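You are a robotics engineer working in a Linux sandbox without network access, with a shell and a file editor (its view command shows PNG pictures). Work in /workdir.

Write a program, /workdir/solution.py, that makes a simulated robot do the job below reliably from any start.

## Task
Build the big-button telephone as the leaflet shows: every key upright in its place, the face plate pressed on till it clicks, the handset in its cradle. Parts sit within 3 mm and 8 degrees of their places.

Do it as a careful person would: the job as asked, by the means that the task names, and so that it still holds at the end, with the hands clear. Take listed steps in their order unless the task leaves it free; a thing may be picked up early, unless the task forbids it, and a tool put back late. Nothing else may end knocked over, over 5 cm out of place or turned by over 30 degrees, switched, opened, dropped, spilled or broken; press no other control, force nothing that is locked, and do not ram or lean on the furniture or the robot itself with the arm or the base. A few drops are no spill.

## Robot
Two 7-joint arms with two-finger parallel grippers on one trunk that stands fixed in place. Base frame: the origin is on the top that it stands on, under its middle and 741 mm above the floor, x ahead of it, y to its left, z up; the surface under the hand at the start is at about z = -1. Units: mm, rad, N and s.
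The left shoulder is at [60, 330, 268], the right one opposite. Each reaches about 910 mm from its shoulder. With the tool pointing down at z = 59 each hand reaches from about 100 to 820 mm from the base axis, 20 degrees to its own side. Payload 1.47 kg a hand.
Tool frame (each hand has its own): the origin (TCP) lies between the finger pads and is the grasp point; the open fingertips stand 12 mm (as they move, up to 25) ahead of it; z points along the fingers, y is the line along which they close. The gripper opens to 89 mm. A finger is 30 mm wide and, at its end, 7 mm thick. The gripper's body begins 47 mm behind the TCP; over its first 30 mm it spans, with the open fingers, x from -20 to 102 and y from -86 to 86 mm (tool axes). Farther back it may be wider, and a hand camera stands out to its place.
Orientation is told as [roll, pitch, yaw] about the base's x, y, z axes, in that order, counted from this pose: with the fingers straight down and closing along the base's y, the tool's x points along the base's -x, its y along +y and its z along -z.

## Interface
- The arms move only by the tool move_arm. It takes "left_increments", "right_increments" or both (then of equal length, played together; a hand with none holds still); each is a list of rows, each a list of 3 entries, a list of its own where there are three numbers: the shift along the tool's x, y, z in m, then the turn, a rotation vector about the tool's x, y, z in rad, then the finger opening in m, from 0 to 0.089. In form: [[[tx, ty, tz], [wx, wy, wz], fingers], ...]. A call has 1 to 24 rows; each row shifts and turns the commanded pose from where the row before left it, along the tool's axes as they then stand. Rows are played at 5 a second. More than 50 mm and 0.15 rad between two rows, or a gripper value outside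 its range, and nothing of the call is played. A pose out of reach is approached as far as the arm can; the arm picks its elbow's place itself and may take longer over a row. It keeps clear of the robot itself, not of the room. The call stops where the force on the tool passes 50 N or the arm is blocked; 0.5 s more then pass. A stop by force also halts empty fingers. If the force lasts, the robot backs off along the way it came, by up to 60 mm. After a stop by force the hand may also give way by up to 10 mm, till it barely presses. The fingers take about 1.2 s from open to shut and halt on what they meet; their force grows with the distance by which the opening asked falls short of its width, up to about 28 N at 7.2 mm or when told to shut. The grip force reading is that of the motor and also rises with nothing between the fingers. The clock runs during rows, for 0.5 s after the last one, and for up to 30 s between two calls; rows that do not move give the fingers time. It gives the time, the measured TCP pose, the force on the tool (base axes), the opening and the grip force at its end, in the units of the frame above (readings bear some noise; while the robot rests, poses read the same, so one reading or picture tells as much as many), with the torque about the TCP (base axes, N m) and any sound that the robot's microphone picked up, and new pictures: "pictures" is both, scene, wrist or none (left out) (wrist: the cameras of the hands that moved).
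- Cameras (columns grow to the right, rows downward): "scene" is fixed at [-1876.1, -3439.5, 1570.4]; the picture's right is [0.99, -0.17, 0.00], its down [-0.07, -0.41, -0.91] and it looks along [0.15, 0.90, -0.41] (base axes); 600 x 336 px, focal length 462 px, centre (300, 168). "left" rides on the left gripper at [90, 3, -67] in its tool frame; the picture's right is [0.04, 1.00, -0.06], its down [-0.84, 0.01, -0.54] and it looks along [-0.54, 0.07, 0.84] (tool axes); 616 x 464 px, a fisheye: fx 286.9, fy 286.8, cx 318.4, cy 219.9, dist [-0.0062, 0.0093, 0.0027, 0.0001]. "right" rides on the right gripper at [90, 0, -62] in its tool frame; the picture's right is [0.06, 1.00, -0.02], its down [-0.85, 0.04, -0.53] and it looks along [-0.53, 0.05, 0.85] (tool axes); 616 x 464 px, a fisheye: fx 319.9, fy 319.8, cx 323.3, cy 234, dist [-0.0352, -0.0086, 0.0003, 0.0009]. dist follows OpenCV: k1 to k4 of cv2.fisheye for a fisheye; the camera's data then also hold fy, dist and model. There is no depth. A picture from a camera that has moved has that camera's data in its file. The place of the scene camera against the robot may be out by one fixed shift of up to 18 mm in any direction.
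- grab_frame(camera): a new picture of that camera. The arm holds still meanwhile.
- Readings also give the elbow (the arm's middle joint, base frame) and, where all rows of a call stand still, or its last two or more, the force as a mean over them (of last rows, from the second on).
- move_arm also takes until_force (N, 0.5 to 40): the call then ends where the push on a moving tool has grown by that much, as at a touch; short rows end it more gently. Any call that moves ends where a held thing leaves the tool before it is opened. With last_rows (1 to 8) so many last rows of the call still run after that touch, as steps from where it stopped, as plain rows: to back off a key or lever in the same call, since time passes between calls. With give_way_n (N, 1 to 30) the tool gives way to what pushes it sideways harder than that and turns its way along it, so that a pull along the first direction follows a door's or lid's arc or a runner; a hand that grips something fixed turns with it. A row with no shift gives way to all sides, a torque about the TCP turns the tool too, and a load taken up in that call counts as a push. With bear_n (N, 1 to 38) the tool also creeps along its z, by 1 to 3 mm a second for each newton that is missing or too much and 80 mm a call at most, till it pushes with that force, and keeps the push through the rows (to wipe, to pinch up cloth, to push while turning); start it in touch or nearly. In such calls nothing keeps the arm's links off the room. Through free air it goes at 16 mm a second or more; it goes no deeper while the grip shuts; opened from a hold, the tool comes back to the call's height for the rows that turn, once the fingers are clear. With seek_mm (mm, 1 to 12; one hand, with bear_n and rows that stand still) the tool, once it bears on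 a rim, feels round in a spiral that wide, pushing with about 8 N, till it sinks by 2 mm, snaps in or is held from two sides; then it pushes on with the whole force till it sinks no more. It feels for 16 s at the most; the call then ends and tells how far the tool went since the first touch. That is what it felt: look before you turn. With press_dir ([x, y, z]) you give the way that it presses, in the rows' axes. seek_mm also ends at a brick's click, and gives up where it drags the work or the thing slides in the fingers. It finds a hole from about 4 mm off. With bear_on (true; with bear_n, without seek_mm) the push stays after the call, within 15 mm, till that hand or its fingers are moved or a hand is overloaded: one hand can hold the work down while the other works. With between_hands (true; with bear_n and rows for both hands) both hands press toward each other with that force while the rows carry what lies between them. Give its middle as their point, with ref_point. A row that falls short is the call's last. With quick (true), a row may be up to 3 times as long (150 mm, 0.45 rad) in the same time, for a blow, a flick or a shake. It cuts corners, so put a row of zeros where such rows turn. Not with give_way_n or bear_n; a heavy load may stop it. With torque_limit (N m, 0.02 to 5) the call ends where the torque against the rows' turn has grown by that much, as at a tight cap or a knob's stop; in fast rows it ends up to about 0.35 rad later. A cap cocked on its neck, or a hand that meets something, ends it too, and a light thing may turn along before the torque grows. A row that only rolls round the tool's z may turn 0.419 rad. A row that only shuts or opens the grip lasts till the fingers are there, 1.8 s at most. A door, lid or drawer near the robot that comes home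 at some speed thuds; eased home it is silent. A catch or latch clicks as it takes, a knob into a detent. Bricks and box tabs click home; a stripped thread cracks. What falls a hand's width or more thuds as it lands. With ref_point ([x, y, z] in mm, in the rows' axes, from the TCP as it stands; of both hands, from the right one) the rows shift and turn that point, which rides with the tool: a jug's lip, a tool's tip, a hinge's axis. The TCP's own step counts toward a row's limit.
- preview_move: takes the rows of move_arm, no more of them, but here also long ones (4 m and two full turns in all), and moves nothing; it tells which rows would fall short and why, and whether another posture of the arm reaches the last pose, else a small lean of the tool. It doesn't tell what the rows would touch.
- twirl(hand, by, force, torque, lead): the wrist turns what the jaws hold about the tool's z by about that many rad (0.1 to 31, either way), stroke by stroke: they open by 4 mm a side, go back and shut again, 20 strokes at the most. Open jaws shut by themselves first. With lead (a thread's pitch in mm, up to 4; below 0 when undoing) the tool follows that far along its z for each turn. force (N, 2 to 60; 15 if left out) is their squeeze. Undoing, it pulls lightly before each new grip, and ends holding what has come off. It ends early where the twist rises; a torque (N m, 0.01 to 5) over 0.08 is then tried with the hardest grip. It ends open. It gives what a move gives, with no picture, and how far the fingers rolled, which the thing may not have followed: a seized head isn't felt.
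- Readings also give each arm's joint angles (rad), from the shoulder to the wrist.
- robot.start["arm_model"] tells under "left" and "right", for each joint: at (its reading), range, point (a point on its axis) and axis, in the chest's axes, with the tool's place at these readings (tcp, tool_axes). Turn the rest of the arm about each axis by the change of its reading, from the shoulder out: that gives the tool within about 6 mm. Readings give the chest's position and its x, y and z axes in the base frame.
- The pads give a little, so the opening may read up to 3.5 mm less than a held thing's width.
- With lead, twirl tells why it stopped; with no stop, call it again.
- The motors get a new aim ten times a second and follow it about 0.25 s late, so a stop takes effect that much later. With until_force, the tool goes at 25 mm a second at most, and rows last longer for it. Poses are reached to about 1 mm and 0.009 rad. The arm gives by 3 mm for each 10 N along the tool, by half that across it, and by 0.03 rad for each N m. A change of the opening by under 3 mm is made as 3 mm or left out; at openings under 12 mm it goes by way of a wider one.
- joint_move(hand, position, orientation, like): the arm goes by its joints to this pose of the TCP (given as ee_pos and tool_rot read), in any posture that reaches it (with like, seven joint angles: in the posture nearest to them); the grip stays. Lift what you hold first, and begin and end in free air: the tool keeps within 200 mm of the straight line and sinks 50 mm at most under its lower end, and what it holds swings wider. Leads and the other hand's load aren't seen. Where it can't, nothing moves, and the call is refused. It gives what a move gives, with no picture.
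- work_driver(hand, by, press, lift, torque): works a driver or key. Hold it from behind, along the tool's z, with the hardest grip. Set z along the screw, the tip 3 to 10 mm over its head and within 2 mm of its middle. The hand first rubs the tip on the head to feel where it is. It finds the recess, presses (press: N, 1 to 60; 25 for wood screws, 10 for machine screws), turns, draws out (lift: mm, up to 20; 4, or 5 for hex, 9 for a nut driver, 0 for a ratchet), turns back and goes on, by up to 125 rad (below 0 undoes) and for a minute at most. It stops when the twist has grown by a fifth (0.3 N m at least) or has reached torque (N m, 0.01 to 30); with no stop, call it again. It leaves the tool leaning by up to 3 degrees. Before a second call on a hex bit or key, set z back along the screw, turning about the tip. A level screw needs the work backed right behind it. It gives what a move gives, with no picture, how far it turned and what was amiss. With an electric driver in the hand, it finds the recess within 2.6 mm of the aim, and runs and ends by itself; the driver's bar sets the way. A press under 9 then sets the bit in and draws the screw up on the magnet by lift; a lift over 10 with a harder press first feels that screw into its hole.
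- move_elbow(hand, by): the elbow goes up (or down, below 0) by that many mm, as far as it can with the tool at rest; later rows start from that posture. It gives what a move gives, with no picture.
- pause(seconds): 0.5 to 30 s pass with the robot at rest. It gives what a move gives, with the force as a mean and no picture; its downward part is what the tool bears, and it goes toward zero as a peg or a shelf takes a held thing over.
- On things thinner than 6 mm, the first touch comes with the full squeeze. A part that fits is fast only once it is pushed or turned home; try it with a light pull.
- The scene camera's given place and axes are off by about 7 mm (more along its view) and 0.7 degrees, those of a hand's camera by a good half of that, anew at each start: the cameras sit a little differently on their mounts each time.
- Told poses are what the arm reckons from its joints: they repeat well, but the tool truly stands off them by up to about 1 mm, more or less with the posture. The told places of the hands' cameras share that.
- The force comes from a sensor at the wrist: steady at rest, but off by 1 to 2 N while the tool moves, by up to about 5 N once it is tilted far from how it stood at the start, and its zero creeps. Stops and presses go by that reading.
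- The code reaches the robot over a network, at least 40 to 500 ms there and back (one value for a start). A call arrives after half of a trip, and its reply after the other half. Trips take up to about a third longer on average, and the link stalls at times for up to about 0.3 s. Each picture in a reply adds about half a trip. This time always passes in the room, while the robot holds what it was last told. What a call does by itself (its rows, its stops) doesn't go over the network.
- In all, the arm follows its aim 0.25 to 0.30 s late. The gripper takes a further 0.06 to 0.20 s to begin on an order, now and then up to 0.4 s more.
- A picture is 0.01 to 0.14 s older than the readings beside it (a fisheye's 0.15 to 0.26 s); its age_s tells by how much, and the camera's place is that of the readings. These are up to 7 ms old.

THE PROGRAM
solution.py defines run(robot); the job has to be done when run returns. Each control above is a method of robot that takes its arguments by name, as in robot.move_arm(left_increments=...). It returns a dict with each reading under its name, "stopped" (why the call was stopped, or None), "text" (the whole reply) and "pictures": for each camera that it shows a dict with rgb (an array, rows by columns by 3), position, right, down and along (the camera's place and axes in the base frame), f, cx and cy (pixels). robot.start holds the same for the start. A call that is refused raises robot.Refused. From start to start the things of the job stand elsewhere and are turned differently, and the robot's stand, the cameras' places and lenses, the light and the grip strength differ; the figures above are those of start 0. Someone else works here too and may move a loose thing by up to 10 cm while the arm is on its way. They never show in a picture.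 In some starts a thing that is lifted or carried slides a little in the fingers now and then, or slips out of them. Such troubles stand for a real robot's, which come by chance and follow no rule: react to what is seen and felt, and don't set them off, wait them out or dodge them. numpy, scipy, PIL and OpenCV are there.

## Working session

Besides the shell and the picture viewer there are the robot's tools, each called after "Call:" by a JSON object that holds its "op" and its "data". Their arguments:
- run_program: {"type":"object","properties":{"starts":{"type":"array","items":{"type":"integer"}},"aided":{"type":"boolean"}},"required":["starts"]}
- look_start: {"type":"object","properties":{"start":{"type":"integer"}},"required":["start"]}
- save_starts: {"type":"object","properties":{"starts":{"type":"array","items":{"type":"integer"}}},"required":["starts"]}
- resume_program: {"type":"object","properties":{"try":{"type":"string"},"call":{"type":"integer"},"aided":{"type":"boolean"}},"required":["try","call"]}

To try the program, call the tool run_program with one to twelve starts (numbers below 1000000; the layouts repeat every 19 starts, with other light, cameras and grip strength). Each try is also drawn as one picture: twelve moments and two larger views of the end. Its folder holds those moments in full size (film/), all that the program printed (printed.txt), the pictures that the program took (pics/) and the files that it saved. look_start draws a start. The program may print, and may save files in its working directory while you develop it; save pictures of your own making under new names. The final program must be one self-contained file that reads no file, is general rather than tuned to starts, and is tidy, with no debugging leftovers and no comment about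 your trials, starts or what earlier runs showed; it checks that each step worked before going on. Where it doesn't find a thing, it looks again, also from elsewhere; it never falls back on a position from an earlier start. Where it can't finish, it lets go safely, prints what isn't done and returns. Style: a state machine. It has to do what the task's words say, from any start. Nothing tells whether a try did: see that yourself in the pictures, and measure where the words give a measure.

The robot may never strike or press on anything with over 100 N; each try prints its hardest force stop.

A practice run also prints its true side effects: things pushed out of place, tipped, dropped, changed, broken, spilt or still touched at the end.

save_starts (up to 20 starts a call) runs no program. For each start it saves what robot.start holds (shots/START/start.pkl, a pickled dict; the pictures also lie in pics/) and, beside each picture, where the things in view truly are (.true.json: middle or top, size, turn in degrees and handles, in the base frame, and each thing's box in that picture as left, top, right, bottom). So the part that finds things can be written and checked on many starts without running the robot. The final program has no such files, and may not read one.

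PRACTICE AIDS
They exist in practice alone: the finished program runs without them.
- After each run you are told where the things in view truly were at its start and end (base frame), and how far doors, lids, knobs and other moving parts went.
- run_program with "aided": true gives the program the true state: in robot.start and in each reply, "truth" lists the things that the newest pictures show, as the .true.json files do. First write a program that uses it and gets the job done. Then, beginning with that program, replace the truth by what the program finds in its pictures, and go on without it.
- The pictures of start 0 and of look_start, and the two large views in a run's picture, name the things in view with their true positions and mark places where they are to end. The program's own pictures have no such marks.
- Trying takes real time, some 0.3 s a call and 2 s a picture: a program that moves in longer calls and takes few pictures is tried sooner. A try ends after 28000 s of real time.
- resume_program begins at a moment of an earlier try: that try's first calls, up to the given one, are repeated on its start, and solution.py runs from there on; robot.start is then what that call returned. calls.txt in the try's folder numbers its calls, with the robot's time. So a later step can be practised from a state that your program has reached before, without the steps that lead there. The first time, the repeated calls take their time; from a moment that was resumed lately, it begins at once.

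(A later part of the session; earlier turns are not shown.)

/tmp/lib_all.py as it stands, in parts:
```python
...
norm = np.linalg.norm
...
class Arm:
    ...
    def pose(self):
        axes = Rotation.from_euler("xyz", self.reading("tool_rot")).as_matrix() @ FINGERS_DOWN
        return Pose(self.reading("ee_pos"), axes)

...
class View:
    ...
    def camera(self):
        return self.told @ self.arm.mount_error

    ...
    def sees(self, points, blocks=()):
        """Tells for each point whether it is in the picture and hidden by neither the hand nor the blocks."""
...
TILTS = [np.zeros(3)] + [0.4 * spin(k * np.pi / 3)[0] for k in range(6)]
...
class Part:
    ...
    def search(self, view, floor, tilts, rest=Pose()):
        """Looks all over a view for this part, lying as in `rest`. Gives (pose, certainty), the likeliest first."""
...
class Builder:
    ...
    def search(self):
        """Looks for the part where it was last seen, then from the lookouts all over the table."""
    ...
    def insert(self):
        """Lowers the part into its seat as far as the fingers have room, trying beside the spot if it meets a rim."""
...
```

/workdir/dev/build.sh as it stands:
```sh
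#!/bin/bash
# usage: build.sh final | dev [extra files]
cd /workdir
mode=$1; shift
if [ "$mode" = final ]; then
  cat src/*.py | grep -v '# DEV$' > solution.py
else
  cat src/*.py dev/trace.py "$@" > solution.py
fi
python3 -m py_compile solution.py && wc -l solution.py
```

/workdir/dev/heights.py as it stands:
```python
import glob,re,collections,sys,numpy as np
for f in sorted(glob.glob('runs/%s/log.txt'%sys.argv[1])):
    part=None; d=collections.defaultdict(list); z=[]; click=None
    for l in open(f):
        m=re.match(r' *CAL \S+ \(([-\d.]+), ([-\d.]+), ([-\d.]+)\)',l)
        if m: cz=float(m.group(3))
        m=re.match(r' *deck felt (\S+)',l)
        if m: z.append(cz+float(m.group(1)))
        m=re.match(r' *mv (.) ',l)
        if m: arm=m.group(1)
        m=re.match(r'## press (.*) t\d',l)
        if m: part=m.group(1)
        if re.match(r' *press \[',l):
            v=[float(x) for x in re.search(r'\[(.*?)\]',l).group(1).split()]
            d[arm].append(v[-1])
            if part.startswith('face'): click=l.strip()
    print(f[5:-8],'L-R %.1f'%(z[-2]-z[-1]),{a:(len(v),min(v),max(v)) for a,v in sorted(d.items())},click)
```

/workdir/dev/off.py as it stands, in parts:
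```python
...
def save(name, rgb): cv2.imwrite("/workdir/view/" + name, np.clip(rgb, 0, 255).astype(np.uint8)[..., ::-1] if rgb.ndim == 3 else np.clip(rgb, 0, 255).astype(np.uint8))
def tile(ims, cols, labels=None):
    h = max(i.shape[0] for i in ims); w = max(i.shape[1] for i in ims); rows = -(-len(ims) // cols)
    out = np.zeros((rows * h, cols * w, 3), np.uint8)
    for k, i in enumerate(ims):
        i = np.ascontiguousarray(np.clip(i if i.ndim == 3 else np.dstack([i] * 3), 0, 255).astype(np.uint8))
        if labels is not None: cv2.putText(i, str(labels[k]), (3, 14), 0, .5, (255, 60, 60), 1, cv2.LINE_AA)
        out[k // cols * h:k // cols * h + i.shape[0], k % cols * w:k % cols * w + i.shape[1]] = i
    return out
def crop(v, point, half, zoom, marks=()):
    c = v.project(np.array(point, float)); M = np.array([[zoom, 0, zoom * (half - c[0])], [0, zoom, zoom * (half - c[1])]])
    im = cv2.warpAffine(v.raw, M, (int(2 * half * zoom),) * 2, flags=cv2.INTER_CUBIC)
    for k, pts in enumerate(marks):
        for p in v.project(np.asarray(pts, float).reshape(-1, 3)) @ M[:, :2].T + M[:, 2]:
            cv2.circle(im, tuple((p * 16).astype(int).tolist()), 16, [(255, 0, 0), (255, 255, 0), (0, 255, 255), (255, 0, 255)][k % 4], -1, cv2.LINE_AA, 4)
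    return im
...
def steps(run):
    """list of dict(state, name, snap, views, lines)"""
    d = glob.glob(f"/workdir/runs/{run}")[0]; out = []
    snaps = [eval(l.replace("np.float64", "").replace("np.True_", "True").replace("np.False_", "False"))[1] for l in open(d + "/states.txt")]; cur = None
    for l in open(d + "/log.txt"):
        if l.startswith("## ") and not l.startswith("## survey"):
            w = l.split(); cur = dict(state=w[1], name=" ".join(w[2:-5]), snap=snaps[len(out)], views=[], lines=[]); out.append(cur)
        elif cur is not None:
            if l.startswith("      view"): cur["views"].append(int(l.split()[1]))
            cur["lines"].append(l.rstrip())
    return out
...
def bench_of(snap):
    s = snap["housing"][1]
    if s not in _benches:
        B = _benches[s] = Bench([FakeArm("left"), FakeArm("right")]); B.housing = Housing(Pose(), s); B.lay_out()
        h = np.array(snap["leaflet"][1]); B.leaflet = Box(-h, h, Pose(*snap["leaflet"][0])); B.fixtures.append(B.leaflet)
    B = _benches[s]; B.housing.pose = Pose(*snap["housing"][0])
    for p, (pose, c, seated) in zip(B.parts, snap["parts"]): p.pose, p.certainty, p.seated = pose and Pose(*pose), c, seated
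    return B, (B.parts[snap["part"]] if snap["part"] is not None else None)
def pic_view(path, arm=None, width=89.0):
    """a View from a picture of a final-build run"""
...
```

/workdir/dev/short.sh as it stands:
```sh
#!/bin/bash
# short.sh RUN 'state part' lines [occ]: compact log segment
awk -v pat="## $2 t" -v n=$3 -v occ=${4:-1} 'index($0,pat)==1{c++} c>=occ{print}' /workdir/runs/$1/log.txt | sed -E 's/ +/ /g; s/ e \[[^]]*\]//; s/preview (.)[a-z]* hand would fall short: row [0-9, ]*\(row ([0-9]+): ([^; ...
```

Call:
{"op": "run_program", "data": {"starts": [1,2,3,4], "aided": true}}

```text
start 1: the program ran to its end; ended at 790 s after 396 calls; force stops 0; side effects: none; picture: runs/045_start1/film.png
truly, at the start (base frame, mm): telephone circuit board middle [462.0, -174.0, 17.0], turned 93.0 degrees; display module middle [411.0, -297.0, 15.0], turned -170.0 degrees; speaker capsule middle [536.0, 252.0, 11.0], turned -141.0 degrees; one keycap middle [179.0, -285.0, 13.0], turned 88.0 degrees; two keycap middle [478.0, -359.0, 13.0], turned 76.0 degrees; three keycap middle [265.0, -285.0, 13.0], turned 43.0 degrees; four keycap middle [310.0, -238.0, 13.0], turned -42.0 degrees; five keycap middle [361.0, -391.0, 13.0], turned -122.0 degrees; six keycap middle [454.0, -89.0, 13.0], turned -59.0 degrees; seven keycap middle [102.0, -174.0, 5.0], turned 29.0 degrees; eight keycap middle [302.0, -163.0, 13.0], turned 122.0 degrees; nine keycap middle [203.0, -105.0, 13.0], turned 85.0 degrees; star keycap middle [217.0, -380.0, 13.0], turned -125.0 degrees; zero keycap middle [406.0, -202.0, 13.0], turned 133.0 degrees; hash keycap middle [479.0, 149.0, 13.0], turned 11.0 degrees; cordless handset middle [442.0, 360.0, 26.0],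 turned -94.0 degrees
truly, at the end (base frame, mm): telephone circuit board middle [391.0, -14.0, 20.0], turned -97.0 degrees; display module middle [391.0, -14.0, 26.0], turned -97.0 degrees; speaker capsule middle [351.0, 90.0, 32.0], turned 178.0 degrees; one keycap middle [179.0, -285.0, 13.0], turned 88.0 degrees; two keycap middle [478.0, -359.0, 13.0], turned 76.0 degrees; three keycap middle [265.0, -285.0, 13.0], turned 43.0 degrees; four keycap middle [310.0, -238.0, 13.0], turned -42.0 degrees; five keycap middle [361.0, -391.0, 13.0], turned -122.0 degrees; six keycap middle [454.0, -89.0, 13.0], turned -59.0 degrees; eight keycap middle [302.0, -163.0, 13.0], turned 122.0 degrees; nine keycap middle [203.0, -105.0, 13.0], turned 85.0 degrees; star keycap middle [217.0, -380.0, 13.0], turned -125.0 degrees; zero keycap middle [406.0, -202.0, 13.0], turned 133.0 degrees; hash keycap middle [479.0, 149.0, 13.0], turned 11.0 degrees; cordless handset middle [442.0, 360.0, 26.0], turned -94.0 degrees; face plate middle [316.0, 267.0, 20.0], turned 83.0 degrees

start 2: the program ran to its end; ended at 1298 s after 546 calls; force stops 0; side effects: none; picture: runs/045_start2/film.png
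truly, at the start (base frame, mm): telephone circuit board middle [501.0, -78.0, 12.0], turned -89.0 degrees; display module middle [556.0, -211.0, 9.0], turned 176.0 degrees; speaker capsule middle [483.0, 427.0, 5.0], turned 31.0 degrees; one keycap middle [521.0, -293.0, 7.0], turned 36.0 degrees; two keycap middle [248.0, -199.0, 7.0], turned 117.0 degrees; three keycap middle [462.0, 135.0, 7.0], turned 105.0 degrees; four keycap middle [243.0, -268.0, 7.0], turned -30.0 degrees; five keycap middle [304.0, -310.0, 7.0], turned -22.0 degrees; six keycap middle [325.0, -22.0, 7.0], turned -178.0 degrees; seven keycap middle [278.0, -98.0, 7.0], turned -151.0 degrees; eight keycap middle [379.0, -98.0, 7.0], turned -131.0 degrees; nine keycap middle [152.0, 25.0, -1.0], turned -149.0 degrees; star keycap middle [364.0, -245.0, 7.0], turned 108.0 degrees; zero keycap middle [403.0, -35.0, 7.0], turned -177.0 degrees; hash keycap middle [152.0, -171.0, -1.0], turned 8.0 degrees; cordless handset middle [319.0, 486.0, 21.0], turned -85.0 degrees
truly, at the end (base frame, mm): telephone circuit board middle [399.0, 107.0, 15.0], turned -86.0 degrees; display module middle [399.0, 107.0, 21.0], turned -86.0 degrees; speaker capsule middle [336.0, 206.0, 27.0], turned 1.0 degrees; one keycap middle [521.0, -293.0, 7.0], turned 36.0 degrees; two keycap middle [248.0, -199.0, 7.0], turned 117.0 degrees; three keycap middle [462.0, 135.0, 7.0], turned 105.0 degrees; four keycap middle [243.0, -268.0, 7.0], turned -30.0 degrees; five keycap middle [304.0, -310.0, 7.0], turned -22.0 degrees; six keycap middle [326.0, -22.0, 7.0], turned -178.0 degrees; seven keycap middle [278.0, -98.0, 7.0], turned -151.0 degrees; eight keycap middle [379.0, -98.0, 7.0], turned -131.0 degrees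; nine keycap middle [152.0, 25.0, -1.0], turned -149.0 degrees; star keycap middle [364.0, -245.0, 7.0], turned 108.0 degrees; zero keycap middle [403.0, -35.0, 7.0], turned -177.0 degrees; hash keycap middle [152.0, -171.0, -1.0], turned 8.0 degrees; cordless handset middle [319.0, 486.0, 21.0], turned -85.0 degrees

start 3: the program ran to its end; ended at 372 s after 191 calls; force stops 0; side effects: none; picture: runs/045_start3/film.png
truly, at the start (base frame, mm): telephone circuit board middle [495.0, -150.0, 14.0], turned -167.0 degrees; display module middle [389.0, -172.0, 11.0], turned -13.0 degrees; speaker capsule middle [477.0, 301.0, 7.0], turned 148.0 degrees; one keycap middle [265.0, -341.0, 9.0], turned -39.0 degrees; two keycap middle [222.0, -212.0, 9.0], turned 127.0 degrees; three keycap middle [441.0, -103.0, 9.0], turned 169.0 degrees; four keycap middle [199.0, -335.0, 6.0], turned 116.0 degrees; five keycap middle [401.0, -294.0, 9.0], turned 47.0 degrees; six keycap middle [224.0, -71.0, 9.0], turned 131.0 degrees; seven keycap middle [481.0, 29.0, 9.0], turned 179.0 degrees; eight keycap middle [320.0, -203.0, 9.0], turned -24.0 degrees; nine keycap middle [475.0, -340.0, 9.0], turned 57.0 degrees; star keycap middle [487.0, 92.0, 9.0], turned -13.0 degrees; zero keycap middle [162.0, -244.0, 1.0], turned -99.0 degrees; hash keycap middle [405.0, -76.0, 9.0], turned 150.0 degrees; cordless handset middle [351.0, 401.0, 23.0], turned 96.0 degrees
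truly, at the end (base frame, mm): telephone circuit board middle [405.0, 39.0, 17.0], turned -90.0 degrees; display module middle [404.0, 40.0, 23.0], turned 90.0 degrees; speaker capsule middle [350.0, 145.0, 29.0], turned 130.0 degrees; one keycap middle [265.0, -341.0, 9.0], turned -39.0 degrees; two keycap middle [222.0, -212.0, 9.0], turned 127.0 degrees; three keycap middle [441.0, -103.0, 9.0], turned 169.0 degrees; four keycap middle [199.0, -335.0, 6.0], turned 116.0 degrees; five keycap middle [401.0, -294.0, 9.0], turned 47.0 degrees; six keycap middle [224.0, -71.0, 9.0], turned 131.0 degrees; seven keycap middle [481.0, 29.0, 9.0], turned 179.0 degrees; eight keycap middle [320.0, -203.0, 9.0], turned -24.0 degrees; nine keycap middle [475.0, -340.0, 9.0], turned 57.0 degrees; star keycap middle [487.0, 92.0, 9.0], turned -13.0 degrees; zero keycap middle [162.0, -244.0, 1.0], turned -99.0 degrees; hash keycap middle [405.0, -76.0, 9.0], turned 150.0 degrees; cordless handset middle [351.0, 401.0, 23.0], turned 96.0 degrees

start 4: the program ran to its end; ended at 490 s after 263 calls; force stops 0; side effects: none; picture: runs/045_start4/film.png
truly, at the start (base frame, mm): telephone circuit board middle [444.0, -197.0, 12.0], turned -58.0 degrees; display module middle [465.0, -376.0, 9.0], turned 78.0 degrees; speaker capsule middle [486.0, 251.0, 6.0], turned 65.0 degrees; one keycap middle [228.0, -87.0, 7.0], turned 80.0 degrees; two keycap middle [249.0, -360.0, 7.0], turned -23.0 degrees; three keycap middle [409.0, -104.0, 7.0], turned 43.0 degrees; four keycap middle [410.0, -402.0, 7.0], turned 168.0 degrees; five keycap middle [195.0, -301.0, 7.0], turned 67.0 degrees; six keycap middle [343.0, -185.0, 7.0], turned 171.0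 degrees; seven keycap middle [493.0, -61.0, 7.0], turned -179.0 degrees; eight keycap middle [202.0, -251.0, 7.0], turned 2.0 degrees; nine keycap middle [309.0, -304.0, 7.0], turned -78.0 degrees; star keycap middle [204.0, -367.0, 7.0], turned 17.0 degrees; zero keycap middle [78.0, -173.0, 0.0], turned -171.0 degrees; hash keycap middle [311.0, -178.0, 7.0], turned -100.0 degrees; cordless handset middle [370.0, 361.0, 20.0], turned 76.0 degrees
truly, at the end (base frame, mm): telephone circuit board middle [396.0, -3.0, 15.0], turned -97.0 degrees; display module middle [396.0, -2.0, 20.0], turned 83.0 degrees; speaker capsule middle [356.0, 100.0, 26.0], turned 44.0 degrees; one keycap middle [228.0, -87.0, 7.0], turned 80.0 degrees; two keycap middle [249.0, -360.0, 7.0], turned -23.0 degrees; three keycap middle [409.0, -104.0, 7.0], turned 43.0 degrees; four keycap middle [410.0, -402.0, 7.0], turned 168.0 degrees; five keycap middle [195.0, -301.0, 7.0], turned 67.0 degrees; six keycap middle [343.0, -185.0, 7.0], turned 171.0 degrees; seven keycap middle [493.0, -61.0, 7.0], turned -179.0 degrees; nine keycap middle [309.0, -304.0, 7.0], turned -78.0 degrees; star keycap middle [204.0, -367.0, 7.0], turned 17.0 degrees; hash keycap middle [311.0, -178.0, 7.0], turned -100.0 degrees; cordless handset middle [370.0, 361.0, 20.0], turned 76.0 degrees; face plate middle [356.0, 233.0, 15.0], turned -95.0 degrees; price card middle [525.0, -755.0, 154.0], turned -121.0 degrees
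```

```bash
cd /workdir && for r in 1 2 3 4; do echo "=== $r"; grep -E "DROP|GAVE|^(circuit board|speaker|display), |Traceback|^## (set_aside|press)" runs/045_start$r/log.txt | grep -v "practice drop" | sed 's/ cpu.*//' | cut -c1-120 | uniq -c | awk '{$1=($1>1?$1"x":""); print}'; done
```

```text
=== 1
 DROP circuit board [1. 4. 0.] -> [-1. 3. 10.] tilt 14
 DROP circuit board [-1. -6. 0.] -> [-0. -3. 10.] tilt 13
 DROP circuit board [-5. 11. 0.] -> [-4. 9. 15.] tilt 0
 DROP circuit board [ 3. 11. 0.] -> [ 2. 5. 15.] tilt 0
 ## press circuit board t253.6
 DROP speaker [-1. 60. 0.] -> [-7. 69. 1.] tilt 14
 DROP speaker [106. 52. 0.] -> [107. 51. 3.] tilt 0
 ## press speaker t375.5
 DROP display [ -1. -11. 0.] -> [ 3. -9. 16.] tilt 0
 DROP display [ 0. 11. 0.] -> [-1. -5. 13.] tilt 90
 ## set_aside display t712.6
 DROP display [ 7. 10. 0.] -> [ 7. 9. 16.] tilt 0
 ## press display t776.9
=== 2
 DROP circuit board [-1. 12. 0.] -> [ 0. 11. 16.] tilt 0
 DROP circuit board [ -1. -11. 0.] -> [-1. -6. 12.] tilt 14
 DROP circuit board [10. 3. 0.] -> [10. 3. 17.] tilt 0
 DROP circuit board [ 8. -12. 0.] -> [ 7. -0. 11.] tilt 7
 ## press circuit board t296.9
 DROP speaker [ 4. 59. 0.] -> [-1. 61. -3.] tilt 0
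 DROP speaker [95. 48. 0.] -> [94. 62. 8.] tilt 91
 speaker, inspect: not where it was
 ## set_aside speaker t836.5
 speaker, inspect: not where it was
 ## set_aside speaker t1025.2
 ## set_aside speaker t1070.0
 ## press speaker t1107.7
 DROP display [ 0. 13. 0.] -> [-0. 6. 13.] tilt 23
 DROP display [-1. 11. 0.] -> [-11. 15. 17.] tilt 7
 DROP display [ 3. -8. 0.] -> [ 3. -11. 17.] tilt 0
 ## press display t1283.1
=== 3
 DROP circuit board [1. 3. 0.] -> [ 0. -1. 5.] tilt 0
 ## press circuit board t132.6
 DROP speaker [ -4. -67. 0.] -> [-156. 126. -17.] tilt 0
 DROP speaker [103. 63. 0.] -> [ -2. -67. -3.] tilt 0
 ## press speaker t275.3
 DROP display [0. 7. 0.] -> [-1. 2. 15.] tilt 23
 DROP display [ 2. 12. 0.] -> [ 2. -1. 9.] tilt 0
 ## press display t351.8
=== 4
 DROP circuit board [-1. 3. 0.] -> [-3. -7. 16.] tilt 0
 DROP circuit board [-0. -5. 0.] -> [ 0. -0. 5.] tilt 0
 ## press circuit board t148.8
 DROP speaker [ 3. -65. 0.] -> [ 16. -68. 3.] tilt 20
 DROP speaker [63. 57. 0.] -> [63. 60. 3.] tilt 0
 ## press speaker t351.0
 DROP display [-0. 9. 0.] -> [ 1. 2. 12.] tilt 21
 DROP display [0. 8. 0.] -> [-0. 3. 12.] tilt 20
 DROP display [ 4. 13. 0.] -> [ 2. 2. 15.] tilt 16
 ## press display t458.3
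 display, press: it is not home
 ## press display t474.6
```

```bash
cd /workdir && export OMP_NUM_THREADS=1 OPENBLAS_NUM_THREADS=1; dev/build.sh dev; cat > dev/t_spk.py <<'E'
import sys; sys.path.insert(0, "/workdir/dev")
from off import *
S = steps("041_start6146"); B, _ = bench_of(S[0]["snap"]); p = B.parts[1]; c = np.array([497, 305, 10.]); ims = []; labels = []
for f in sorted(glob.glob("runs/044_start8084/pics/*t.png"))[2:60]:
    v = pic_view(f)
    if not v.sees(c[None]).all(): continue
    found = p.search(v, B.housing.floor, TILTS)
    near = [(pose, s) for pose, s in found if norm((pose.p - c)[:2]) < 15]
    print(f[-14:], v.camera.p.round(), near[:1], [round(s, 2) for _, s in found])
    if norm((v.camera.p - c)[:2]) < 200: ims.append(crop(v, c, 32, 4, [near[0][0](p.scale * p.EDGES[:, :3])] if near else [])); labels.append(f[-14:-4])
save("a.png", tile(ims[:8], 4, labels[:8]))
E
python3 dev/t_spk.py | sed 's/np.float64//g' | cut -c1-170 | head -24
```

```text
2225 solution.py
s/006_left.png [290. 190. 400.] [((499.4, 304.0, -0.7) yaw 6.7 tilt 1.5, (0.6625))] [(0.66), (0.44), (0.42), (0.41), (0.4)]
/030_right.png [ 290. -110.  401.] [((501.6, 308.7, -0.4) yaw 6.7 tilt 1.8, (0.575))] [(0.57), (0.44), (0.44), (0.41), (0.4)]
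/048_right.png [322.  79. 340.] [((500.3, 309.6, -0.3) yaw 13.4 tilt 1.2, (0.675))] [(0.68), (0.45), (0.44), (0.44), (0.29)]
/079_right.png [366. -44. 156.] [] [(0.47), (0.35), (0.34), (0.34), (0.32)]
/086_right.png [459. -60. 225.] [] [(0.41), (0.39), (0.39), (0.39), (0.36)]
s/107_left.png [461. 181. 226.] [((498.4, 302.6, 6.3) yaw 6.7 tilt 3.0, (0.7375))] [(0.74), (0.51), (0.39), (0.35), (0.32)]
s/109_left.png [300. 400. 225.] [((503.8, 301.5, -0.4) yaw 6.7 tilt 0.6, (0.6))] [(0.6), (0.4), (0.39), (0.31), (0.26)]
s/111_left.png [460. 430. 226.] [((498.3, 304.1, 4.6) yaw 6.7 tilt 3.3, (0.8625))] [(0.86), (0.31), (0.29), (0.28), (0.22)]
/143_right.png [408. -80. 226.] [] [(0.42), (0.4), (0.4), (0.39), (0.34)]
s/161_left.png [408. 159. 225.] [((500.8, 306.2, 0.5) yaw 6.7 tilt 0.6, (0.625))] [(0.62), (0.45), (0.36), (0.31), (0.31)]
s/164_left.png [249. 380. 226.] [] [(0.39), (0.39), (0.36), (0.34), (0.32)]
s/166_left.png [408. 410. 226.] [((497.2, 304.0, 4.8) yaw 6.7 tilt 2.3, (0.775))] [(0.78), (0.44), (0.22), (0.22), (0.14)]
/200_right.png [432. -30. 224.] [] [(0.41), (0.4), (0.35), (0.34), (0.32)]
s/218_left.png [433. 210. 225.] [((497.9, 302.6, 5.7) yaw 6.7 tilt 2.3, (0.8125))] [(0.81), (0.39), (0.36), (0.34), (0.32)]
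s/220_left.png [470. 294. 142.] [((498.2, 303.9, 4.9) yaw 6.7 tilt 1.5, (0.9875))] [(0.99), (0.4), (0.21), (0.2), (0.15)]
s/223_left.png [416. 268. 114.] [((498.2, 303.8, 4.3) yaw 6.7 tilt 0.1, (0.8))] [(0.8), (0.38), (0.29), (0.22), (0.16)]
s/255_left.png [364. -43. 141.] [] [(0.47), (0.34), (0.32), (0.31), (0.25)]
s/268_left.png [363. -44. 160.] [] [(0.38), (0.34), (0.34), (0.31), (0.31)]
```

View /workdir/view/a.png

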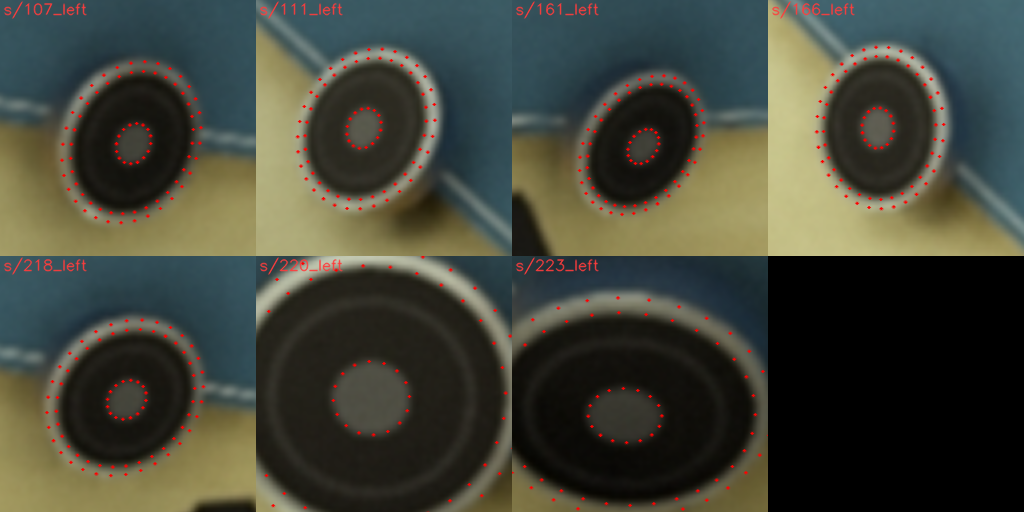

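Call:
{"op": "run_program", "data": {"starts": [8002,8044,8023,8124]}}

```text
start 8002: the program ran to its end; ended at 911 s after 568 calls; force stops 0; side effects: none; picture: runs/046_start8002/film.png
truly, at the start (base frame, mm): telephone circuit board middle [495.0, -150.0, 14.0], turned -167.0 degrees; display module middle [389.0, -172.0, 11.0], turned -13.0 degrees; speaker capsule middle [477.0, 301.0, 7.0], turned 148.0 degrees; one keycap middle [265.0, -341.0, 9.0], turned -39.0 degrees; two keycap middle [222.0, -212.0, 9.0], turned 127.0 degrees; three keycap middle [441.0, -103.0, 9.0], turned 169.0 degrees; four keycap middle [199.0, -335.0, 6.0], turned 116.0 degrees; five keycap middle [401.0, -294.0, 9.0], turned 47.0 degrees; six keycap middle [224.0, -71.0, 9.0], turned 131.0 degrees; seven keycap middle [481.0, 29.0, 9.0], turned 179.0 degrees; eight keycap middle [320.0, -203.0, 9.0], turned -24.0 degrees; nine keycap middle [475.0, -340.0, 9.0], turned 57.0 degrees; star keycap middle [487.0, 92.0, 9.0], turned -13.0 degrees; zero keycap middle [162.0, -244.0, 1.0], turned -99.0 degrees; hash keycap middle [405.0, -76.0, 9.0], turned 150.0 degrees; cordless handset middle [351.0, 401.0, 23.0], turned 96.0 degrees
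truly, at the end (base frame, mm): telephone circuit board middle [406.0, 41.0, 17.0], turned -90.0 degrees; display module middle [406.0, 41.0, 23.0], turned 90.0 degrees; speaker capsule middle [350.0, 145.0, 29.0], turned 105.0 degrees; one keycap middle [354.0, 73.0, 32.0], turned -90.0 degrees; two keycap middle [354.0, 40.0, 32.0], turned -90.0 degrees; three keycap middle [354.0, 7.0, 32.0], turned -90.0 degrees; four keycap middle [328.0, 73.0, 32.0], turned -90.0 degrees; five keycap middle [328.0, 41.0, 32.0], turned -90.0 degrees; six keycap middle [328.0, 8.0, 32.0], turned -90.0 degrees; seven keycap middle [303.0, 74.0, 32.0], turned -90.0 degrees; eight keycap middle [302.0, 41.0, 32.0], turned -90.0 degrees; nine keycap middle [302.0, 8.0, 32.0], turned -90.0 degrees; star keycap middle [277.0, 74.0, 32.0], turned -90.0 degrees; zero keycap middle [277.0, 41.0, 32.0], turned -91.0 degrees; hash keycap middle [276.0, 8.0, 32.0], turned -91.0 degrees; cordless handset middle [350.0, 146.0, 36.0], turned 90.0 degrees

start 8044: the program ran to its end; ended at 977 s after 544 calls; force stops 0; side effects: none; picture: runs/046_start8044/film.png
truly, at the start (base frame, mm): telephone circuit board middle [464.0, -160.0, 11.0], turned 88.0 degrees; display module middle [483.0, -361.0, 8.0], turned -13.0 degrees; speaker capsule middle [422.0, 248.0, 5.0], turned -113.0 degrees; one keycap middle [244.0, -308.0, 6.0], turned 125.0 degrees; two keycap middle [349.0, -284.0, 6.0], turned -12.0 degrees; three keycap middle [197.0, -105.0, 6.0], turned 81.0 degrees; four keycap middle [260.0, -250.0, 6.0], turned -70.0 degrees; five keycap middle [446.0, -19.0, 6.0], turned -179.0 degrees; six keycap middle [321.0, -379.0, 6.0], turned 48.0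 degrees; seven keycap middle [394.0, -80.0, 6.0], turned 22.0 degrees; eight keycap middle [352.0, -79.0, 6.0], turned -177.0 degrees; nine keycap middle [227.0, -199.0, 6.0], turned 3.0 degrees; star keycap middle [447.0, 70.0, 6.0], turned 67.0 degrees; zero keycap middle [265.0, -371.0, 6.0], turned -124.0 degrees; hash keycap middle [409.0, -320.0, 6.0], turned -62.0 degrees; cordless handset middle [380.0, 406.0, 19.0], turned -89.0 degrees
truly, at the end (base frame, mm): telephone circuit board middle [358.0, 24.0, 14.0], turned -85.0 degrees; display module middle [358.0, 24.0, 20.0], turned 95.0 degrees; speaker capsule middle [296.0, 120.0, 26.0], turned -121.0 degrees; one keycap middle [305.0, 52.0, 28.0], turned -85.0 degrees; two keycap middle [307.0, 21.0, 28.0], turned -85.0 degrees; three keycap middle [310.0, -11.0, 28.0], turned -85.0 degrees; four keycap middle [280.0, 50.0, 28.0], turned -85.0 degrees; five keycap middle [283.0, 18.0, 28.0], turned -85.0 degrees; six keycap middle [286.0, -13.0, 28.0], turned -85.0 degrees; seven keycap middle [256.0, 48.0, 28.0], turned -85.0 degrees; eight keycap middle [258.0, 17.0, 28.0], turned -86.0 degrees; nine keycap middle [261.0, -15.0, 28.0], turned -85.0 degrees; star keycap middle [231.0, 45.0, 28.0], turned -86.0 degrees; zero keycap middle [234.0, 14.0, 28.0], turned -85.0 degrees; hash keycap middle [236.0, -17.0, 28.0], turned -85.0 degrees; cordless handset middle [295.0, 121.0, 33.0], turned -85.0 degrees

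start 8023: the program ran to its end; ended at 967 s after 581 calls; force stops 0; side effects: none; picture: runs/046_start8023/film.png
truly, at the start (base frame, mm): telephone circuit board middle [479.0, -116.0, 11.0], turned -93.0 degrees; display module middle [465.0, -305.0, 8.0], turned 36.0 degrees; speaker capsule middle [475.0, 360.0, 5.0], turned 4.0 degrees; one keycap middle [459.0, 37.0, 6.0], turned -66.0 degrees; two keycap middle [319.0, -49.0, 6.0], turned 163.0 degrees; three keycap middle [394.0, -207.0, 6.0], turned -19.0 degrees; five keycap middle [509.0, -212.0, 6.0], turned 55.0 degrees; six keycap middle [489.0, -15.0, 6.0], turned 123.0 degrees; seven keycap middle [200.0, -146.0, 6.0], turned 110.0 degrees; eight keycap middle [467.0, 185.0, 6.0], turned 64.0 degrees; star keycap middle [312.0, -167.0, 6.0], turned 5.0 degrees; hash keycap middle [132.0, -225.0, -2.0], turned 81.0 degrees; cordless handset middle [345.0, 500.0, 20.0], turned -69.0 degrees; face plate middle [311.0, 316.0, 15.0], turned -88.0 degrees; telephone leaflet middle [633.0, 133.0, 119.0], turned -89.0 degrees; telephone base middle [330.0, 106.0, 16.0], turned -90.0 degrees
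truly, at the end (base frame, mm): telephone circuit board middle [387.0, 71.0, 14.0], turned -90.0 degrees; display module middle [388.0, 71.0, 20.0], turned 91.0 degrees; speaker capsule middle [330.0, 175.0, 26.0], turned -38.0 degrees; one keycap middle [335.0, 104.0, 29.0], turned -90.0 degrees; two keycap middle [335.0, 71.0, 29.0], turned -89.0 degrees; three keycap middle [336.0, 38.0, 29.0], turned -90.0 degrees; four keycap middle [309.0, 103.0, 29.0], turned -90.0 degrees; five keycap middle [310.0, 70.0, 29.0], turned -89.0 degrees; six keycap middle [310.0, 38.0, 29.0], turned -89.0 degrees; seven keycap middle [284.0, 103.0, 29.0], turned -89.0 degrees; eight keycap middle [284.0, 70.0, 29.0], turned -90.0 degrees; nine keycap middle [284.0, 38.0, 29.0], turned -90.0 degrees; star keycap middle [258.0, 103.0, 29.0], turned -90.0 degrees; zero keycap middle [258.0, 70.0, 29.0], turned -90.0 degrees; hash keycap middle [259.0, 37.0, 29.0], turned -89.0 degrees; cordless handset middle [331.0, 175.0, 34.0], turned -89.0 degrees

start 8124: the program ran to its end; ended at 909 s after 582 calls; force stops 0; side effects: none; picture: runs/046_start8124/film.png
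truly, at the start (base frame, mm): telephone circuit board middle [437.0, -189.0, 11.0], turned -98.0 degrees; display module middle [356.0, -283.0, 8.0], turned 164.0 degrees; speaker capsule middle [481.0, 294.0, 5.0], turned -105.0 degrees; one keycap middle [268.0, -378.0, 7.0], turned 56.0 degrees; two keycap middle [195.0, -192.0, 7.0], turned 66.0 degrees; three keycap middle [273.0, -105.0, 7.0], turned 53.0 degrees; four keycap middle [478.0, 16.0, 7.0], turned -140.0 degrees; five keycap middle [505.0, -262.0, 4.0], turned -141.0 degrees; six keycap middle [284.0, -153.0, 7.0], turned 129.0 degrees; seven keycap middle [397.0, -390.0, 7.0], turned 113.0 degrees; eight keycap middle [258.0, -245.0, 7.0], turned -60.0 degrees; nine keycap middle [329.0, -182.0, 7.0], turned 151.0 degrees; star keycap middle [476.0, -45.0, 7.0], turned -73.0 degrees; zero keycap middle [192.0, -393.0, 7.0], turned 120.0 degrees; hash keycap middle [184.0, -318.0, 7.0], turned -135.0 degrees; cordless handset middle [317.0, 374.0, 20.0], turned -77.0 degrees
truly, at the end (base frame, mm): display module middle [365.0, 12.0, 20.0], turned -91.0 degrees; speaker capsule middle [310.0, 112.0, 26.0], turned -152.0 degrees; one keycap middle [314.0, 44.0, 28.0], turned -91.0 degrees; two keycap middle [313.0, 12.0, 28.0], turned -90.0 degrees; three keycap middle [313.0, -20.0, 28.0], turned -91.0 degrees; four keycap middle [289.0, 43.0, 28.0], turned -91.0 degrees; five keycap middle [289.0, 13.0, 28.0], turned -90.0 degrees; six keycap middle [288.0, -19.0, 28.0], turned -90.0 degrees; seven keycap middle [264.0, 44.0, 28.0], turned -91.0 degrees; eight keycap middle [264.0, 13.0, 28.0], turned -90.0 degrees; nine keycap middle [264.0, -19.0, 28.0], turned -91.0 degrees; star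 keycap middle [240.0, 44.0, 28.0], turned -90.0 degrees; zero keycap middle [239.0, 12.0, 28.0], turned -90.0 degrees; hash keycap middle [239.0, -19.0, 28.0], turned -91.0 degrees; cordless handset middle [310.0, 112.0, 33.0], turned -90.0 degrees; face plate middle [309.0, 12.0, 29.0], turned -91.0 degrees
```

```bash
cd /workdir && export OMP_NUM_THREADS=1 OPENBLAS_NUM_THREADS=1; python3 dev/summ.py '046*' | cut -c1-200; python3 dev/heights.py '046*'; python3 - <<'E'
import re
# calls of the try with the force stop: list the short calls in the pressing phases
L=[l.split() for l in open('/workdir/runs/044_start8044/calls.txt')]
t=[float(l[1]) for l in L]; s=''
for i in range(1,len(L)):
    s+=('\n%d P'%(i+1) if L[i][3]=='preview_move' and L[i-1][3]!='preview_move' else ' %s%.1f'%('J' if L[i][3]=='joint_move' else '',t[i]-t[i-1]))
print('\n'.join(l for l in s.split('\n') if len(l)>70))
E
grep -E "^ *press \[" runs/046_start8044/log.txt | cut -c1-70 | tr -s ' ' | tr '\n' ';'
```

```text
== 046_start8002 withdraw  t907.8 cpu 76 real 1090 | felt -0.1 0.9 | cal 0.93 0.96 0.72 | previews 0 | nudges  | wedged  | aside 4
    odd: spea hold 0.65 [-0.6 -0.3 -0.2] -3; spea check 0.54; disp hold 0.77 [ 0.4 -0.1  4.5] 0; 4 hold 0.96 [-0.   0.   2.3] 0
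    ! circuit board, align: stopped in row 11 (left hand): the held thing left the tool; the commanded pose is now the measured one 
== 046_start8023 withdraw  t964.5 cpu 94 real 1095 | felt -0.4 -0.1 | cal 0.94 0.94 0.81 | previews 0 | nudges  | wedged  | aside 9
    odd: 8 pick 0.00
    ! key 8, pick: it has moved 
== 046_start8044 withdraw  t973.5 cpu 71 real 1139 | felt 1.0 0.8 | cal 0.86 0.96 0.75 | previews 0 | nudges circ:2  | wedged  | aside
    odd: 7 hold 0.91 [-0.1  0.   2.4] -1; 9 check 0.67
== 046_start8124 withdraw  t906.2 cpu 91 real 1099 | felt 0.5 0.5 | cal 0.93 0.94 0.80 | previews 0 | nudges  | wedged  | aside 0
    odd: spea inspect 0.31; 0 hold 1.00 [ 0.2 -0.1  2.5] 0
    ! speaker, inspect: not where it was 
    ! face plate, align: stopped in row 5 (left hand): the held thing left the tool; the commanded pose is now the measured one 
046_start8002 L-R -0.5 {'l': (10, -0.5, 0.4), 'r': (7, -0.1, 0.2)} press [1.7 1.6 1.1 0.4] [ 0.2 -1.9 22.5] True
046_start8023 L-R 0.5 {'l': (10, -0.7, 0.1), 'r': (7, -0.6, 0.5)} press [1.6 1.5 1.1 0.7 0. ] [ 0.2 -1.  30.6] True
046_start8044 L-R -0.5 {'l': (9, 0.1, 0.6), 'r': (8, -0.8, 0.2)} press [1.6 1.5 0.9 0.2] [ 1.1  2.1 21.7] True
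046_start8124 L-R -0.0 {'l': (12, -0.2, 0.5), 'r': (5, -0.8, 0.2)} press [1.8 1.5 1.  0.5] [-1.4 -0.2 24.5] True
129 P 5.6 1.1 1.6 1.2 1.2 1.6 1.9 1.8 1.8 1.8 1.2 1.0 1.0 1.5 1.6 1.9 1.8 1.8 1.8 1.8 1.9 1.0 1.6
162 P 3.8 1.6 1.7 1.8 1.9 1.0 1.3 1.0 1.6 1.6 1.9 1.8 1.8 1.9 1.8 1.0 1.7
189 P 5.7 1.4 1.6 1.3 1.4 1.8 1.8 1.1 1.2 1.0 1.6 1.5 1.9 1.8 1.9 1.8 1.8 1.8 1.0 1.6
279 P 5.4 1.6 1.8 1.8 1.8 1.8 1.8 1.1 1.2 1.0 1.4 1.6 1.8 1.8 1.9 1.8 1.8 1.9 1.8 1.0 1.6
310 P 4.7 1.6 1.6 1.8 1.8 1.9 1.8 1.0 1.3 1.0 1.9 1.6 1.8 1.8 1.9 1.8 1.8 1.9 1.0 1.6
395 P 5.6 1.0 1.7 1.2 1.2 1.5 1.8 1.0 1.3 1.0 1.7 1.6 1.8 1.8 1.9 1.8 1.8 1.0 1.7
453 P 3.6 1.7 1.3 1.4 1.8 1.9 1.8 1.8 1.1 1.2 1.1 1.6 1.6 1.9 1.8 1.8 1.9 1.8 1.9 1.0 1.6
485 P 3.0 3.0 1.2 2.2 1.8 1.8 1.9 1.0 1.2 1.2 1.5 2.0 1.9 1.8 1.8 1.9 1.8 1.9 1.0 1.6
 press [-0.5 -0.8] [ 0.2 -0.8 5.9] False; press [-0.4 -0.5] [-0.4 -0.9 5.1] False; press [-0.1 -0.1] [0.7 0.7 4.8] False; press [5.5 1.8 0.2 0.1] [-0.8 -0.3 21.5] False; press [5.3 0.4 0.3] [ 1.1 0.6 12.2] False; press [5.7 2.4 0.7 0.6] [ 1.6 -1.1 19.6] False; press [6. 1. 0.5] [-0.1 2. 20.6] False; press [5.3 0.5 0.4] [ 1.9 -0.7 11.8] False; press [ 5.4 4.4 0.2 -0. ] [ 0.4 -1.4 20.9] False; press [ 6.2 4.2 -0.2 -0.2] [-1.1 -1.9 23. ] False; press [4.4 0.3 0.1] [ 0.2 -1.6 13.6] False; press [6.2 0.7 0.5] [ 1.2 -1.5 11.2] False; press [5.6 0.5 0.3] [ 0.5 -0.9 11.7] False; press [3.9 0.3 0.2] [-0.1 -0.4 13. ] False; press [ 4.5 1.4 0.1 -0. ] [ 1.3 0.6 20.1] False; press [1.6 1.5 0.9 0.2] [ 1.1 2.1 21.7] True; press [0.3 0.2] [0.9 0. 5.9] False;
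```

```bash
cd /workdir; python3 - <<'E'
L=[l.split() for l in open('/workdir/runs/044_start8044/calls.txt')]
t=[float(l[1]) for l in L]; s=''
for i in range(1,len(L)):
    s+=('\n%d P'%(i+1) if L[i][3]=='preview_move' and L[i-1][3]!='preview_move' else ' %s%.1f'%('J' if L[i][3]=='joint_move' else '',t[i]-t[i-1]))
print('\n'.join(l for l in s.split('\n') if 36<len(l)<=70))
E
dev/short.sh 046_start8044 "insert circuit board" 26 | cut -c1-170; dev/short.sh 046_start8044 "insert face plate" 12 | cut -c1-170
```

```text
47 P 5.6 1.6 2.7 2.4 2.4 1.0 1.3 1.0 1.2 2.1 1.8 1.8 1.1 1.8
71 P 2.8 1.9 1.7 2.1 1.1 1.2 1.0 1.4 1.7 1.8 1.8 1.0 2.2
102 P 4.6 1.8 2.0 1.9 1.0 1.3 1.0 1.4 1.9 1.8 1.8 1.0 1.7
219 P 3.5 1.6 1.5 1.8 1.1 1.2 1.0 1.6 1.7 1.8 1.9 1.8 1.8 1.1 1.6
244 P 4.4 1.6 1.7 1.8 1.8 1.0 1.3 1.0 1.5 1.6 1.4 1.9 1.8 1.8 1.1 1.6
340 P 4.2 1.6 1.5 1.8 1.8 1.0 1.0 1.1 1.4 1.7 1.8 1.8 1.8 1.8 1.1 1.6
370 P 4.2 1.6 1.8 1.7 1.1 1.2 1.1 1.6 1.6 1.9 1.8 1.8 1.8 1.0 1.7
424 P 3.8 2.0 1.4 1.8 1.0 1.2 1.2 1.9 1.6 1.9 1.8 1.8 1.8 1.1 1.6
519 P 3.1 2.8 2.1 1.8 1.1 1.4 1.0 1.6 1.8 1.9 1.8 1.0 1.6
## insert circuit board t114.8
 mv r t117.7 n4 [358. 24.2 52.8] rot [ 0.1 0.1 95.1] F [-0.1 0.1 0.2] w 32.4 27.9 q [ 1.2 0.3 -0.3 2.3 0.2 0.6 2.2] 
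 mv r t118.9 n2 [357.8 25.2 52.6] rot [ 0.1 0.1 95.2] F [-0.1 0.2 0.2] w 32.4 28.1 q [ 1.2 0.3 -0.3 2.3 0.2 0.6 2.2] 
 mv r t120.2 n2 [358.5 25.4 52.3] rot [ 0.1 0.1 95.2] F [-0.2 0.1 0.1] w 32.4 27.9 q [ 1.2 0.3 -0.3 2.3 0.2 0.6 2.2] 
 over [-0.01 0.55 15.1 ] [ 0.08 -0.03 0.22] entry 11.3 rest 0.0
 mv r t121.8 n7 [358.7 26. 48.3] rot [ 0. -0.2 95.1] F [ 0.2 -0.1 0.7] w 32.4 28.1 q [ 1.2 0.3 -0.3 2.3 0.2 0.6 2.2] {'until_force': 5.0} stopped in row 4 (right hand): t
 height 11.1 [ 0.2 -0.1 0.7]
 mv r t123.6 n5 [358.9 26.6 47.5] rot [-0.1 -1. 95. ] F [-0.5 -0.1 4.6] w 32.4 28.0 q [ 1.2 0.3 -0.3 2.3 0.2 0.6 2.2] {'bear_n': 6.0, 'give_way_n': 1.0} 
 height after push 10.3 [-0.5 -0.1 4.6] [ 0.37 1.71 10.3 ]
 mv r t125.5 n5 [358.9 26.6 47.4] rot [-0.1 -1.1 94.9] F [0.4 0.3 4.6] w 32.4 28.1 q [ 1.2 0.3 -0.3 2.3 0.2 0.6 2.2] {'bear_n': 6.0, 'give_way_n': 1.0} 
 height after push 10.2 [0.4 0.3 4.6] [ 0.37 1.71 10.2 ]
 mv r t127.3 n5 [357.5 24.7 47.4] rot [ 0. -0.4 95. ] F [-0.1 0. 0.2] w 32.4 27.3 q [ 1.2 0.3 -0.3 2.3 0.2 0.6 2.2] {'bear_n': 1.0, 'give_way_n': 1.0} 
 mv r t128.3 n1 [357.6 25. 50.8] rot [ 0. -0.4 95. ] F [-0.2 0.1 0.1] w 32.4 27.6 q [ 1.2 0.3 -0.3 2.3 0.2 0.6 2.2] 
 mv r t129.3 n1 [357.4 24.9 52.5] rot [ 0. -0.4 95. ] F [0. 0.1 0. ] w 32.4 27.3 q [ 1.2 0.3 -0.3 2.3 0.2 0.6 2.2] 
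 mv r t130.8 n3 [360. 25.2 52.7] rot [ 0.3 0.2 95. ] F [ 0. -0.1 0. ] w 32.4 27.7 q [ 1.2 0.3 -0.3 2.3 0.2 0.6 2.2] 
 over [ 1.41 0.29 15.5 ] [-0.05 0.13 -0.01] entry 11.3 rest 0.0
 mv r t132.2 n7 [360.7 25.3 48.3] rot [ 0.3 0.2 95. ] F [-0.1 -0.2 0.8] w 32.4 27.9 q [ 1.2 0.3 -0.3 2.2 0.2 0.6 2.2] {'until_force': 5.0} stopped in row 3 (right hand): 
 height 11.1 [-0.1 -0.2 0.8]
 mv r t134.1 n5 [361.1 25.8 48. ] rot [-0.3 0.2 94.9] F [-0.1 -0.2 4.3] w 32.4 28.1 q [ 1.2 0.3 -0.3 2.3 0.2 0.6 2.2] {'bear_n': 6.0, 'give_way_n': 1.0} 
 height after push 10.8 [-0.1 -0.2 4.3] [ 2.57 0.91 10.8 ]
 mv r t135.9 n5 [361.3 25.9 48.1] rot [-0.2 0.1 94.8] F [-0.3 0.2 4.8] w 32.4 27.9 q [ 1.2 0.3 -0.3 2.3 0.2 0.6 2.2] {'bear_n': 6.0, 'give_way_n': 1.0} 
 height after push 10.9 [-0.3 0.2 4.8] [ 2.77 1.01 10.9 ]
 mv r t137.7 n5 [359.8 25.4 48.8] rot [-0.2 1. 94.9] F [-0.3 0. 1.2] w 32.4 27.3 q [ 1.2 0.3 -0.3 2.2 0.2 0.6 2.2] {'bear_n': 1.0, 'give_way_n': 1.0} 
 mv r t138.8 n1 [359.8 24.9 51.2] rot [-0.1 1.1 94.8] F [ 0.1 0. -0.2] w 32.4 28.2 q [ 1.2 0.3 -0.4 2.2 0.1 0.6 2.3] 
 mv r t139.8 n1 [359.7 24.8 53. ] rot [-0.1 1.1 94.8] F [ 0.1 0. -0.1] w 32.4 28.0 q [ 1.2 0.3 -0.4 2.2 0.1 0.6 2.3] 
 mv r t141.2 n3 [357.8 24.3 52.3] rot [ 0.1 0.4 94.9] F [-0.2 -0.1 0.2] w 32.4 28.1 q [ 1.2 0.3 -0.3 2.3 0.2 0.6 2.2] 
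## insert face plate t890.4
 mv r t893.9 n3 [330.8 22.1 68. ] rot [ -0.2 0. -85.3] F [ 0.2 0.1 -0.7] w 13.2 28.0 q [-0.1 0.3 1. 2.3 -0.4 0.7 -0.4] 
 over [-0.5 -0.38 16.62] [ 0.23 -0.02 0.09] entry 12.9 rest 0.0
 mv r t896.1 n7 [331.1 22. 53.6] rot [ -0.2 0. -85.3] F [ 0.4 -0.3 1. ] w 13.2 27.7 q [-0. 0.4 0.9 2.3 -0.5 0.7 -0.4] {'until_force': 5.0} stopped in row 7 (right hand): 
 height 2.2 [ 0.4 -0.3 1. ]
 mv r t897.9 n5 [331.1 22.3 53.5] rot [ -0.2 -0.1 -85.2] F [-0.7 -1.4 5.5] w 13.2 27.4 q [-0. 0.4 0.9 2.3 -0.5 0.7 -0.4] {'bear_n': 6.0, 'give_way_n': 1.0} 
 height after push 2.1 [-0.7 -1.4 5.5] [-0.22 -0.26 2.14]
 mv r t899.7 n5 [331. 22. 53.6] rot [ -0.2 0. -85.3] F [1. 0.2 0.2] w 13.2 28.0 q [-0. 0.4 0.9 2.3 -0.5 0.7 -0.4] {'bear_n': 1.0, 'give_way_n': 1.0} 
 mv r t901.5 n5 [331.3 22.1 53.6] rot [ -0.1 0. -85.3] F [1.7 0.2 0.2] w 16.4 0.1 q [-0. 0.4 0.9 2.3 -0.5 0.7 -0.4] {'give_way_n': 1.5} 
 mv r t902.5 n1 [331.7 22. 56.5] rot [ -0.1 0. -85.3] F [ 1.5 -0.1 -0.3] w 16.4 0.1 q [-0. 0.4 0.9 2.3 -0.5 0.7 -0.4] 
 mv r t903.8 n2 [330.7 21.8 69. ] rot [ -0.1 0. -85.3] F [ 0.1 -0.2 0. ] w 16.4 0.0 q [-0.1 0.3 1. 2.3 -0.4 0.7 -0.4] 
## press face plate t903.8
```

```bash
cd /workdir && cat > solution.py <<'E'
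def run(robot):
    print(robot.start.get("stopped"))
    print("\n".join(l for l in robot.start["text"].split("\n") if "joint" not in l and "chest" not in l and "elbow" not in l))
E
```

```text
(no output)
```

Call:
{"op": "resume_program", "data": {"try": "044_start8044", "call": 255}}

```text
start 8044: the program ran to its end; ended at 466 s after 0 calls; force stops 1, the hardest at 50 N; side effects: deskphone key five is still touched; picture: runs/047_start8044/film.png
truly, at the start (base frame, mm): telephone circuit board middle [464.0, -160.0, 11.0], turned 88.0 degrees; display module middle [483.0, -361.0, 8.0], turned -13.0 degrees; speaker capsule middle [422.0, 248.0, 5.0], turned -113.0 degrees; one keycap middle [244.0, -308.0, 6.0], turned 125.0 degrees; two keycap middle [349.0, -284.0, 6.0], turned -12.0 degrees; three keycap middle [197.0, -105.0, 6.0], turned 81.0 degrees; four keycap middle [260.0, -250.0, 6.0], turned -70.0 degrees; five keycap middle [446.0, -19.0, 6.0], turned -179.0 degrees; six keycap middle [321.0, -379.0, 6.0], turned 48.0 degrees; seven keycap middle [394.0, -80.0, 6.0], turned 22.0 degrees; eight keycap middle [352.0, -79.0, 6.0], turned -177.0 degrees; nine keycap middle [227.0, -199.0, 6.0], turned 3.0 degrees; star keycap middle [447.0, 70.0, 6.0], turned 67.0 degrees; zero keycap middle [265.0, -371.0, 6.0], turned -124.0 degrees; hash keycap middle [409.0, -320.0, 6.0], turned -62.0 degrees; cordless handset middle [380.0, 406.0, 19.0], turned -89.0 degrees
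truly, at the end (base frame, mm): telephone circuit board middle [358.0, 25.0, 14.0], turned -85.0 degrees; display module middle [358.0, 25.0, 20.0], turned 95.0 degrees; speaker capsule middle [295.0, 120.0, 26.0], turned -98.0 degrees; one keycap middle [306.0, 52.0, 28.0], turned -85.0 degrees; two keycap middle [308.0, 20.0, 28.0], turned -85.0 degrees; three keycap middle [311.0, -11.0, 28.0], turned -85.0 degrees; four keycap middle [281.0, 50.0, 28.0], turned -85.0 degrees; five keycap middle [283.0, 18.0, 28.0], turned -85.0 degrees; six keycap middle [321.0, -380.0, 6.0], turned 48.0 degrees; seven keycap middle [394.0, -80.0, 6.0], turned 22.0 degrees; eight keycap middle [352.0, -79.0, 6.0], turned -177.0 degrees; nine keycap middle [227.0, -199.0, 6.0], turned 3.0 degrees; star keycap middle [447.0, 70.0, 6.0], turned 67.0 degrees; zero keycap middle [265.0, -371.0, 6.0], turned -124.0 degrees; hash keycap middle [409.0, -320.0, 6.0], turned -62.0 degrees; cordless handset middle [380.0, 406.0, 19.0], turned -89.0 degrees
stopped in row 4 (left hand): the force on the tool passed its limit at 50 N (the readings are from after the stop); the commanded pose is now the measured one
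time: 465.4
left_ee_pos: [282.7, 18.3, 59.0]
left_tool_rot: [0.002, -0.005, 1.661]
left_contact_force: [0.5, 0.1, 0.2]
left_mean force: [0.0, 0.44, 3.78]
left_wrist_torque: [0.01, 0.07, 0.01]
left_gripper_width: 0.0
left_grip_force: 21.3
right_ee_pos: [479.4, -439.7, 331.6]
right_tool_rot: [0.005, 0.002, -3.14]
right_contact_force: [0.3, -0.1, 0.3]
right_mean force: [0.25, -0.03, 0.36]
right_wrist_torque: [0.01, 0.02, -0.02]
right_gripper_width: 60.0
right_grip_force: 0.0
stops so far: 1, the hardest at 50 N
stopped in row 4 (left hand): the force on the tool passed its limit at 50 N (the readings are from after the stop); the commanded pose is now the measured one
```

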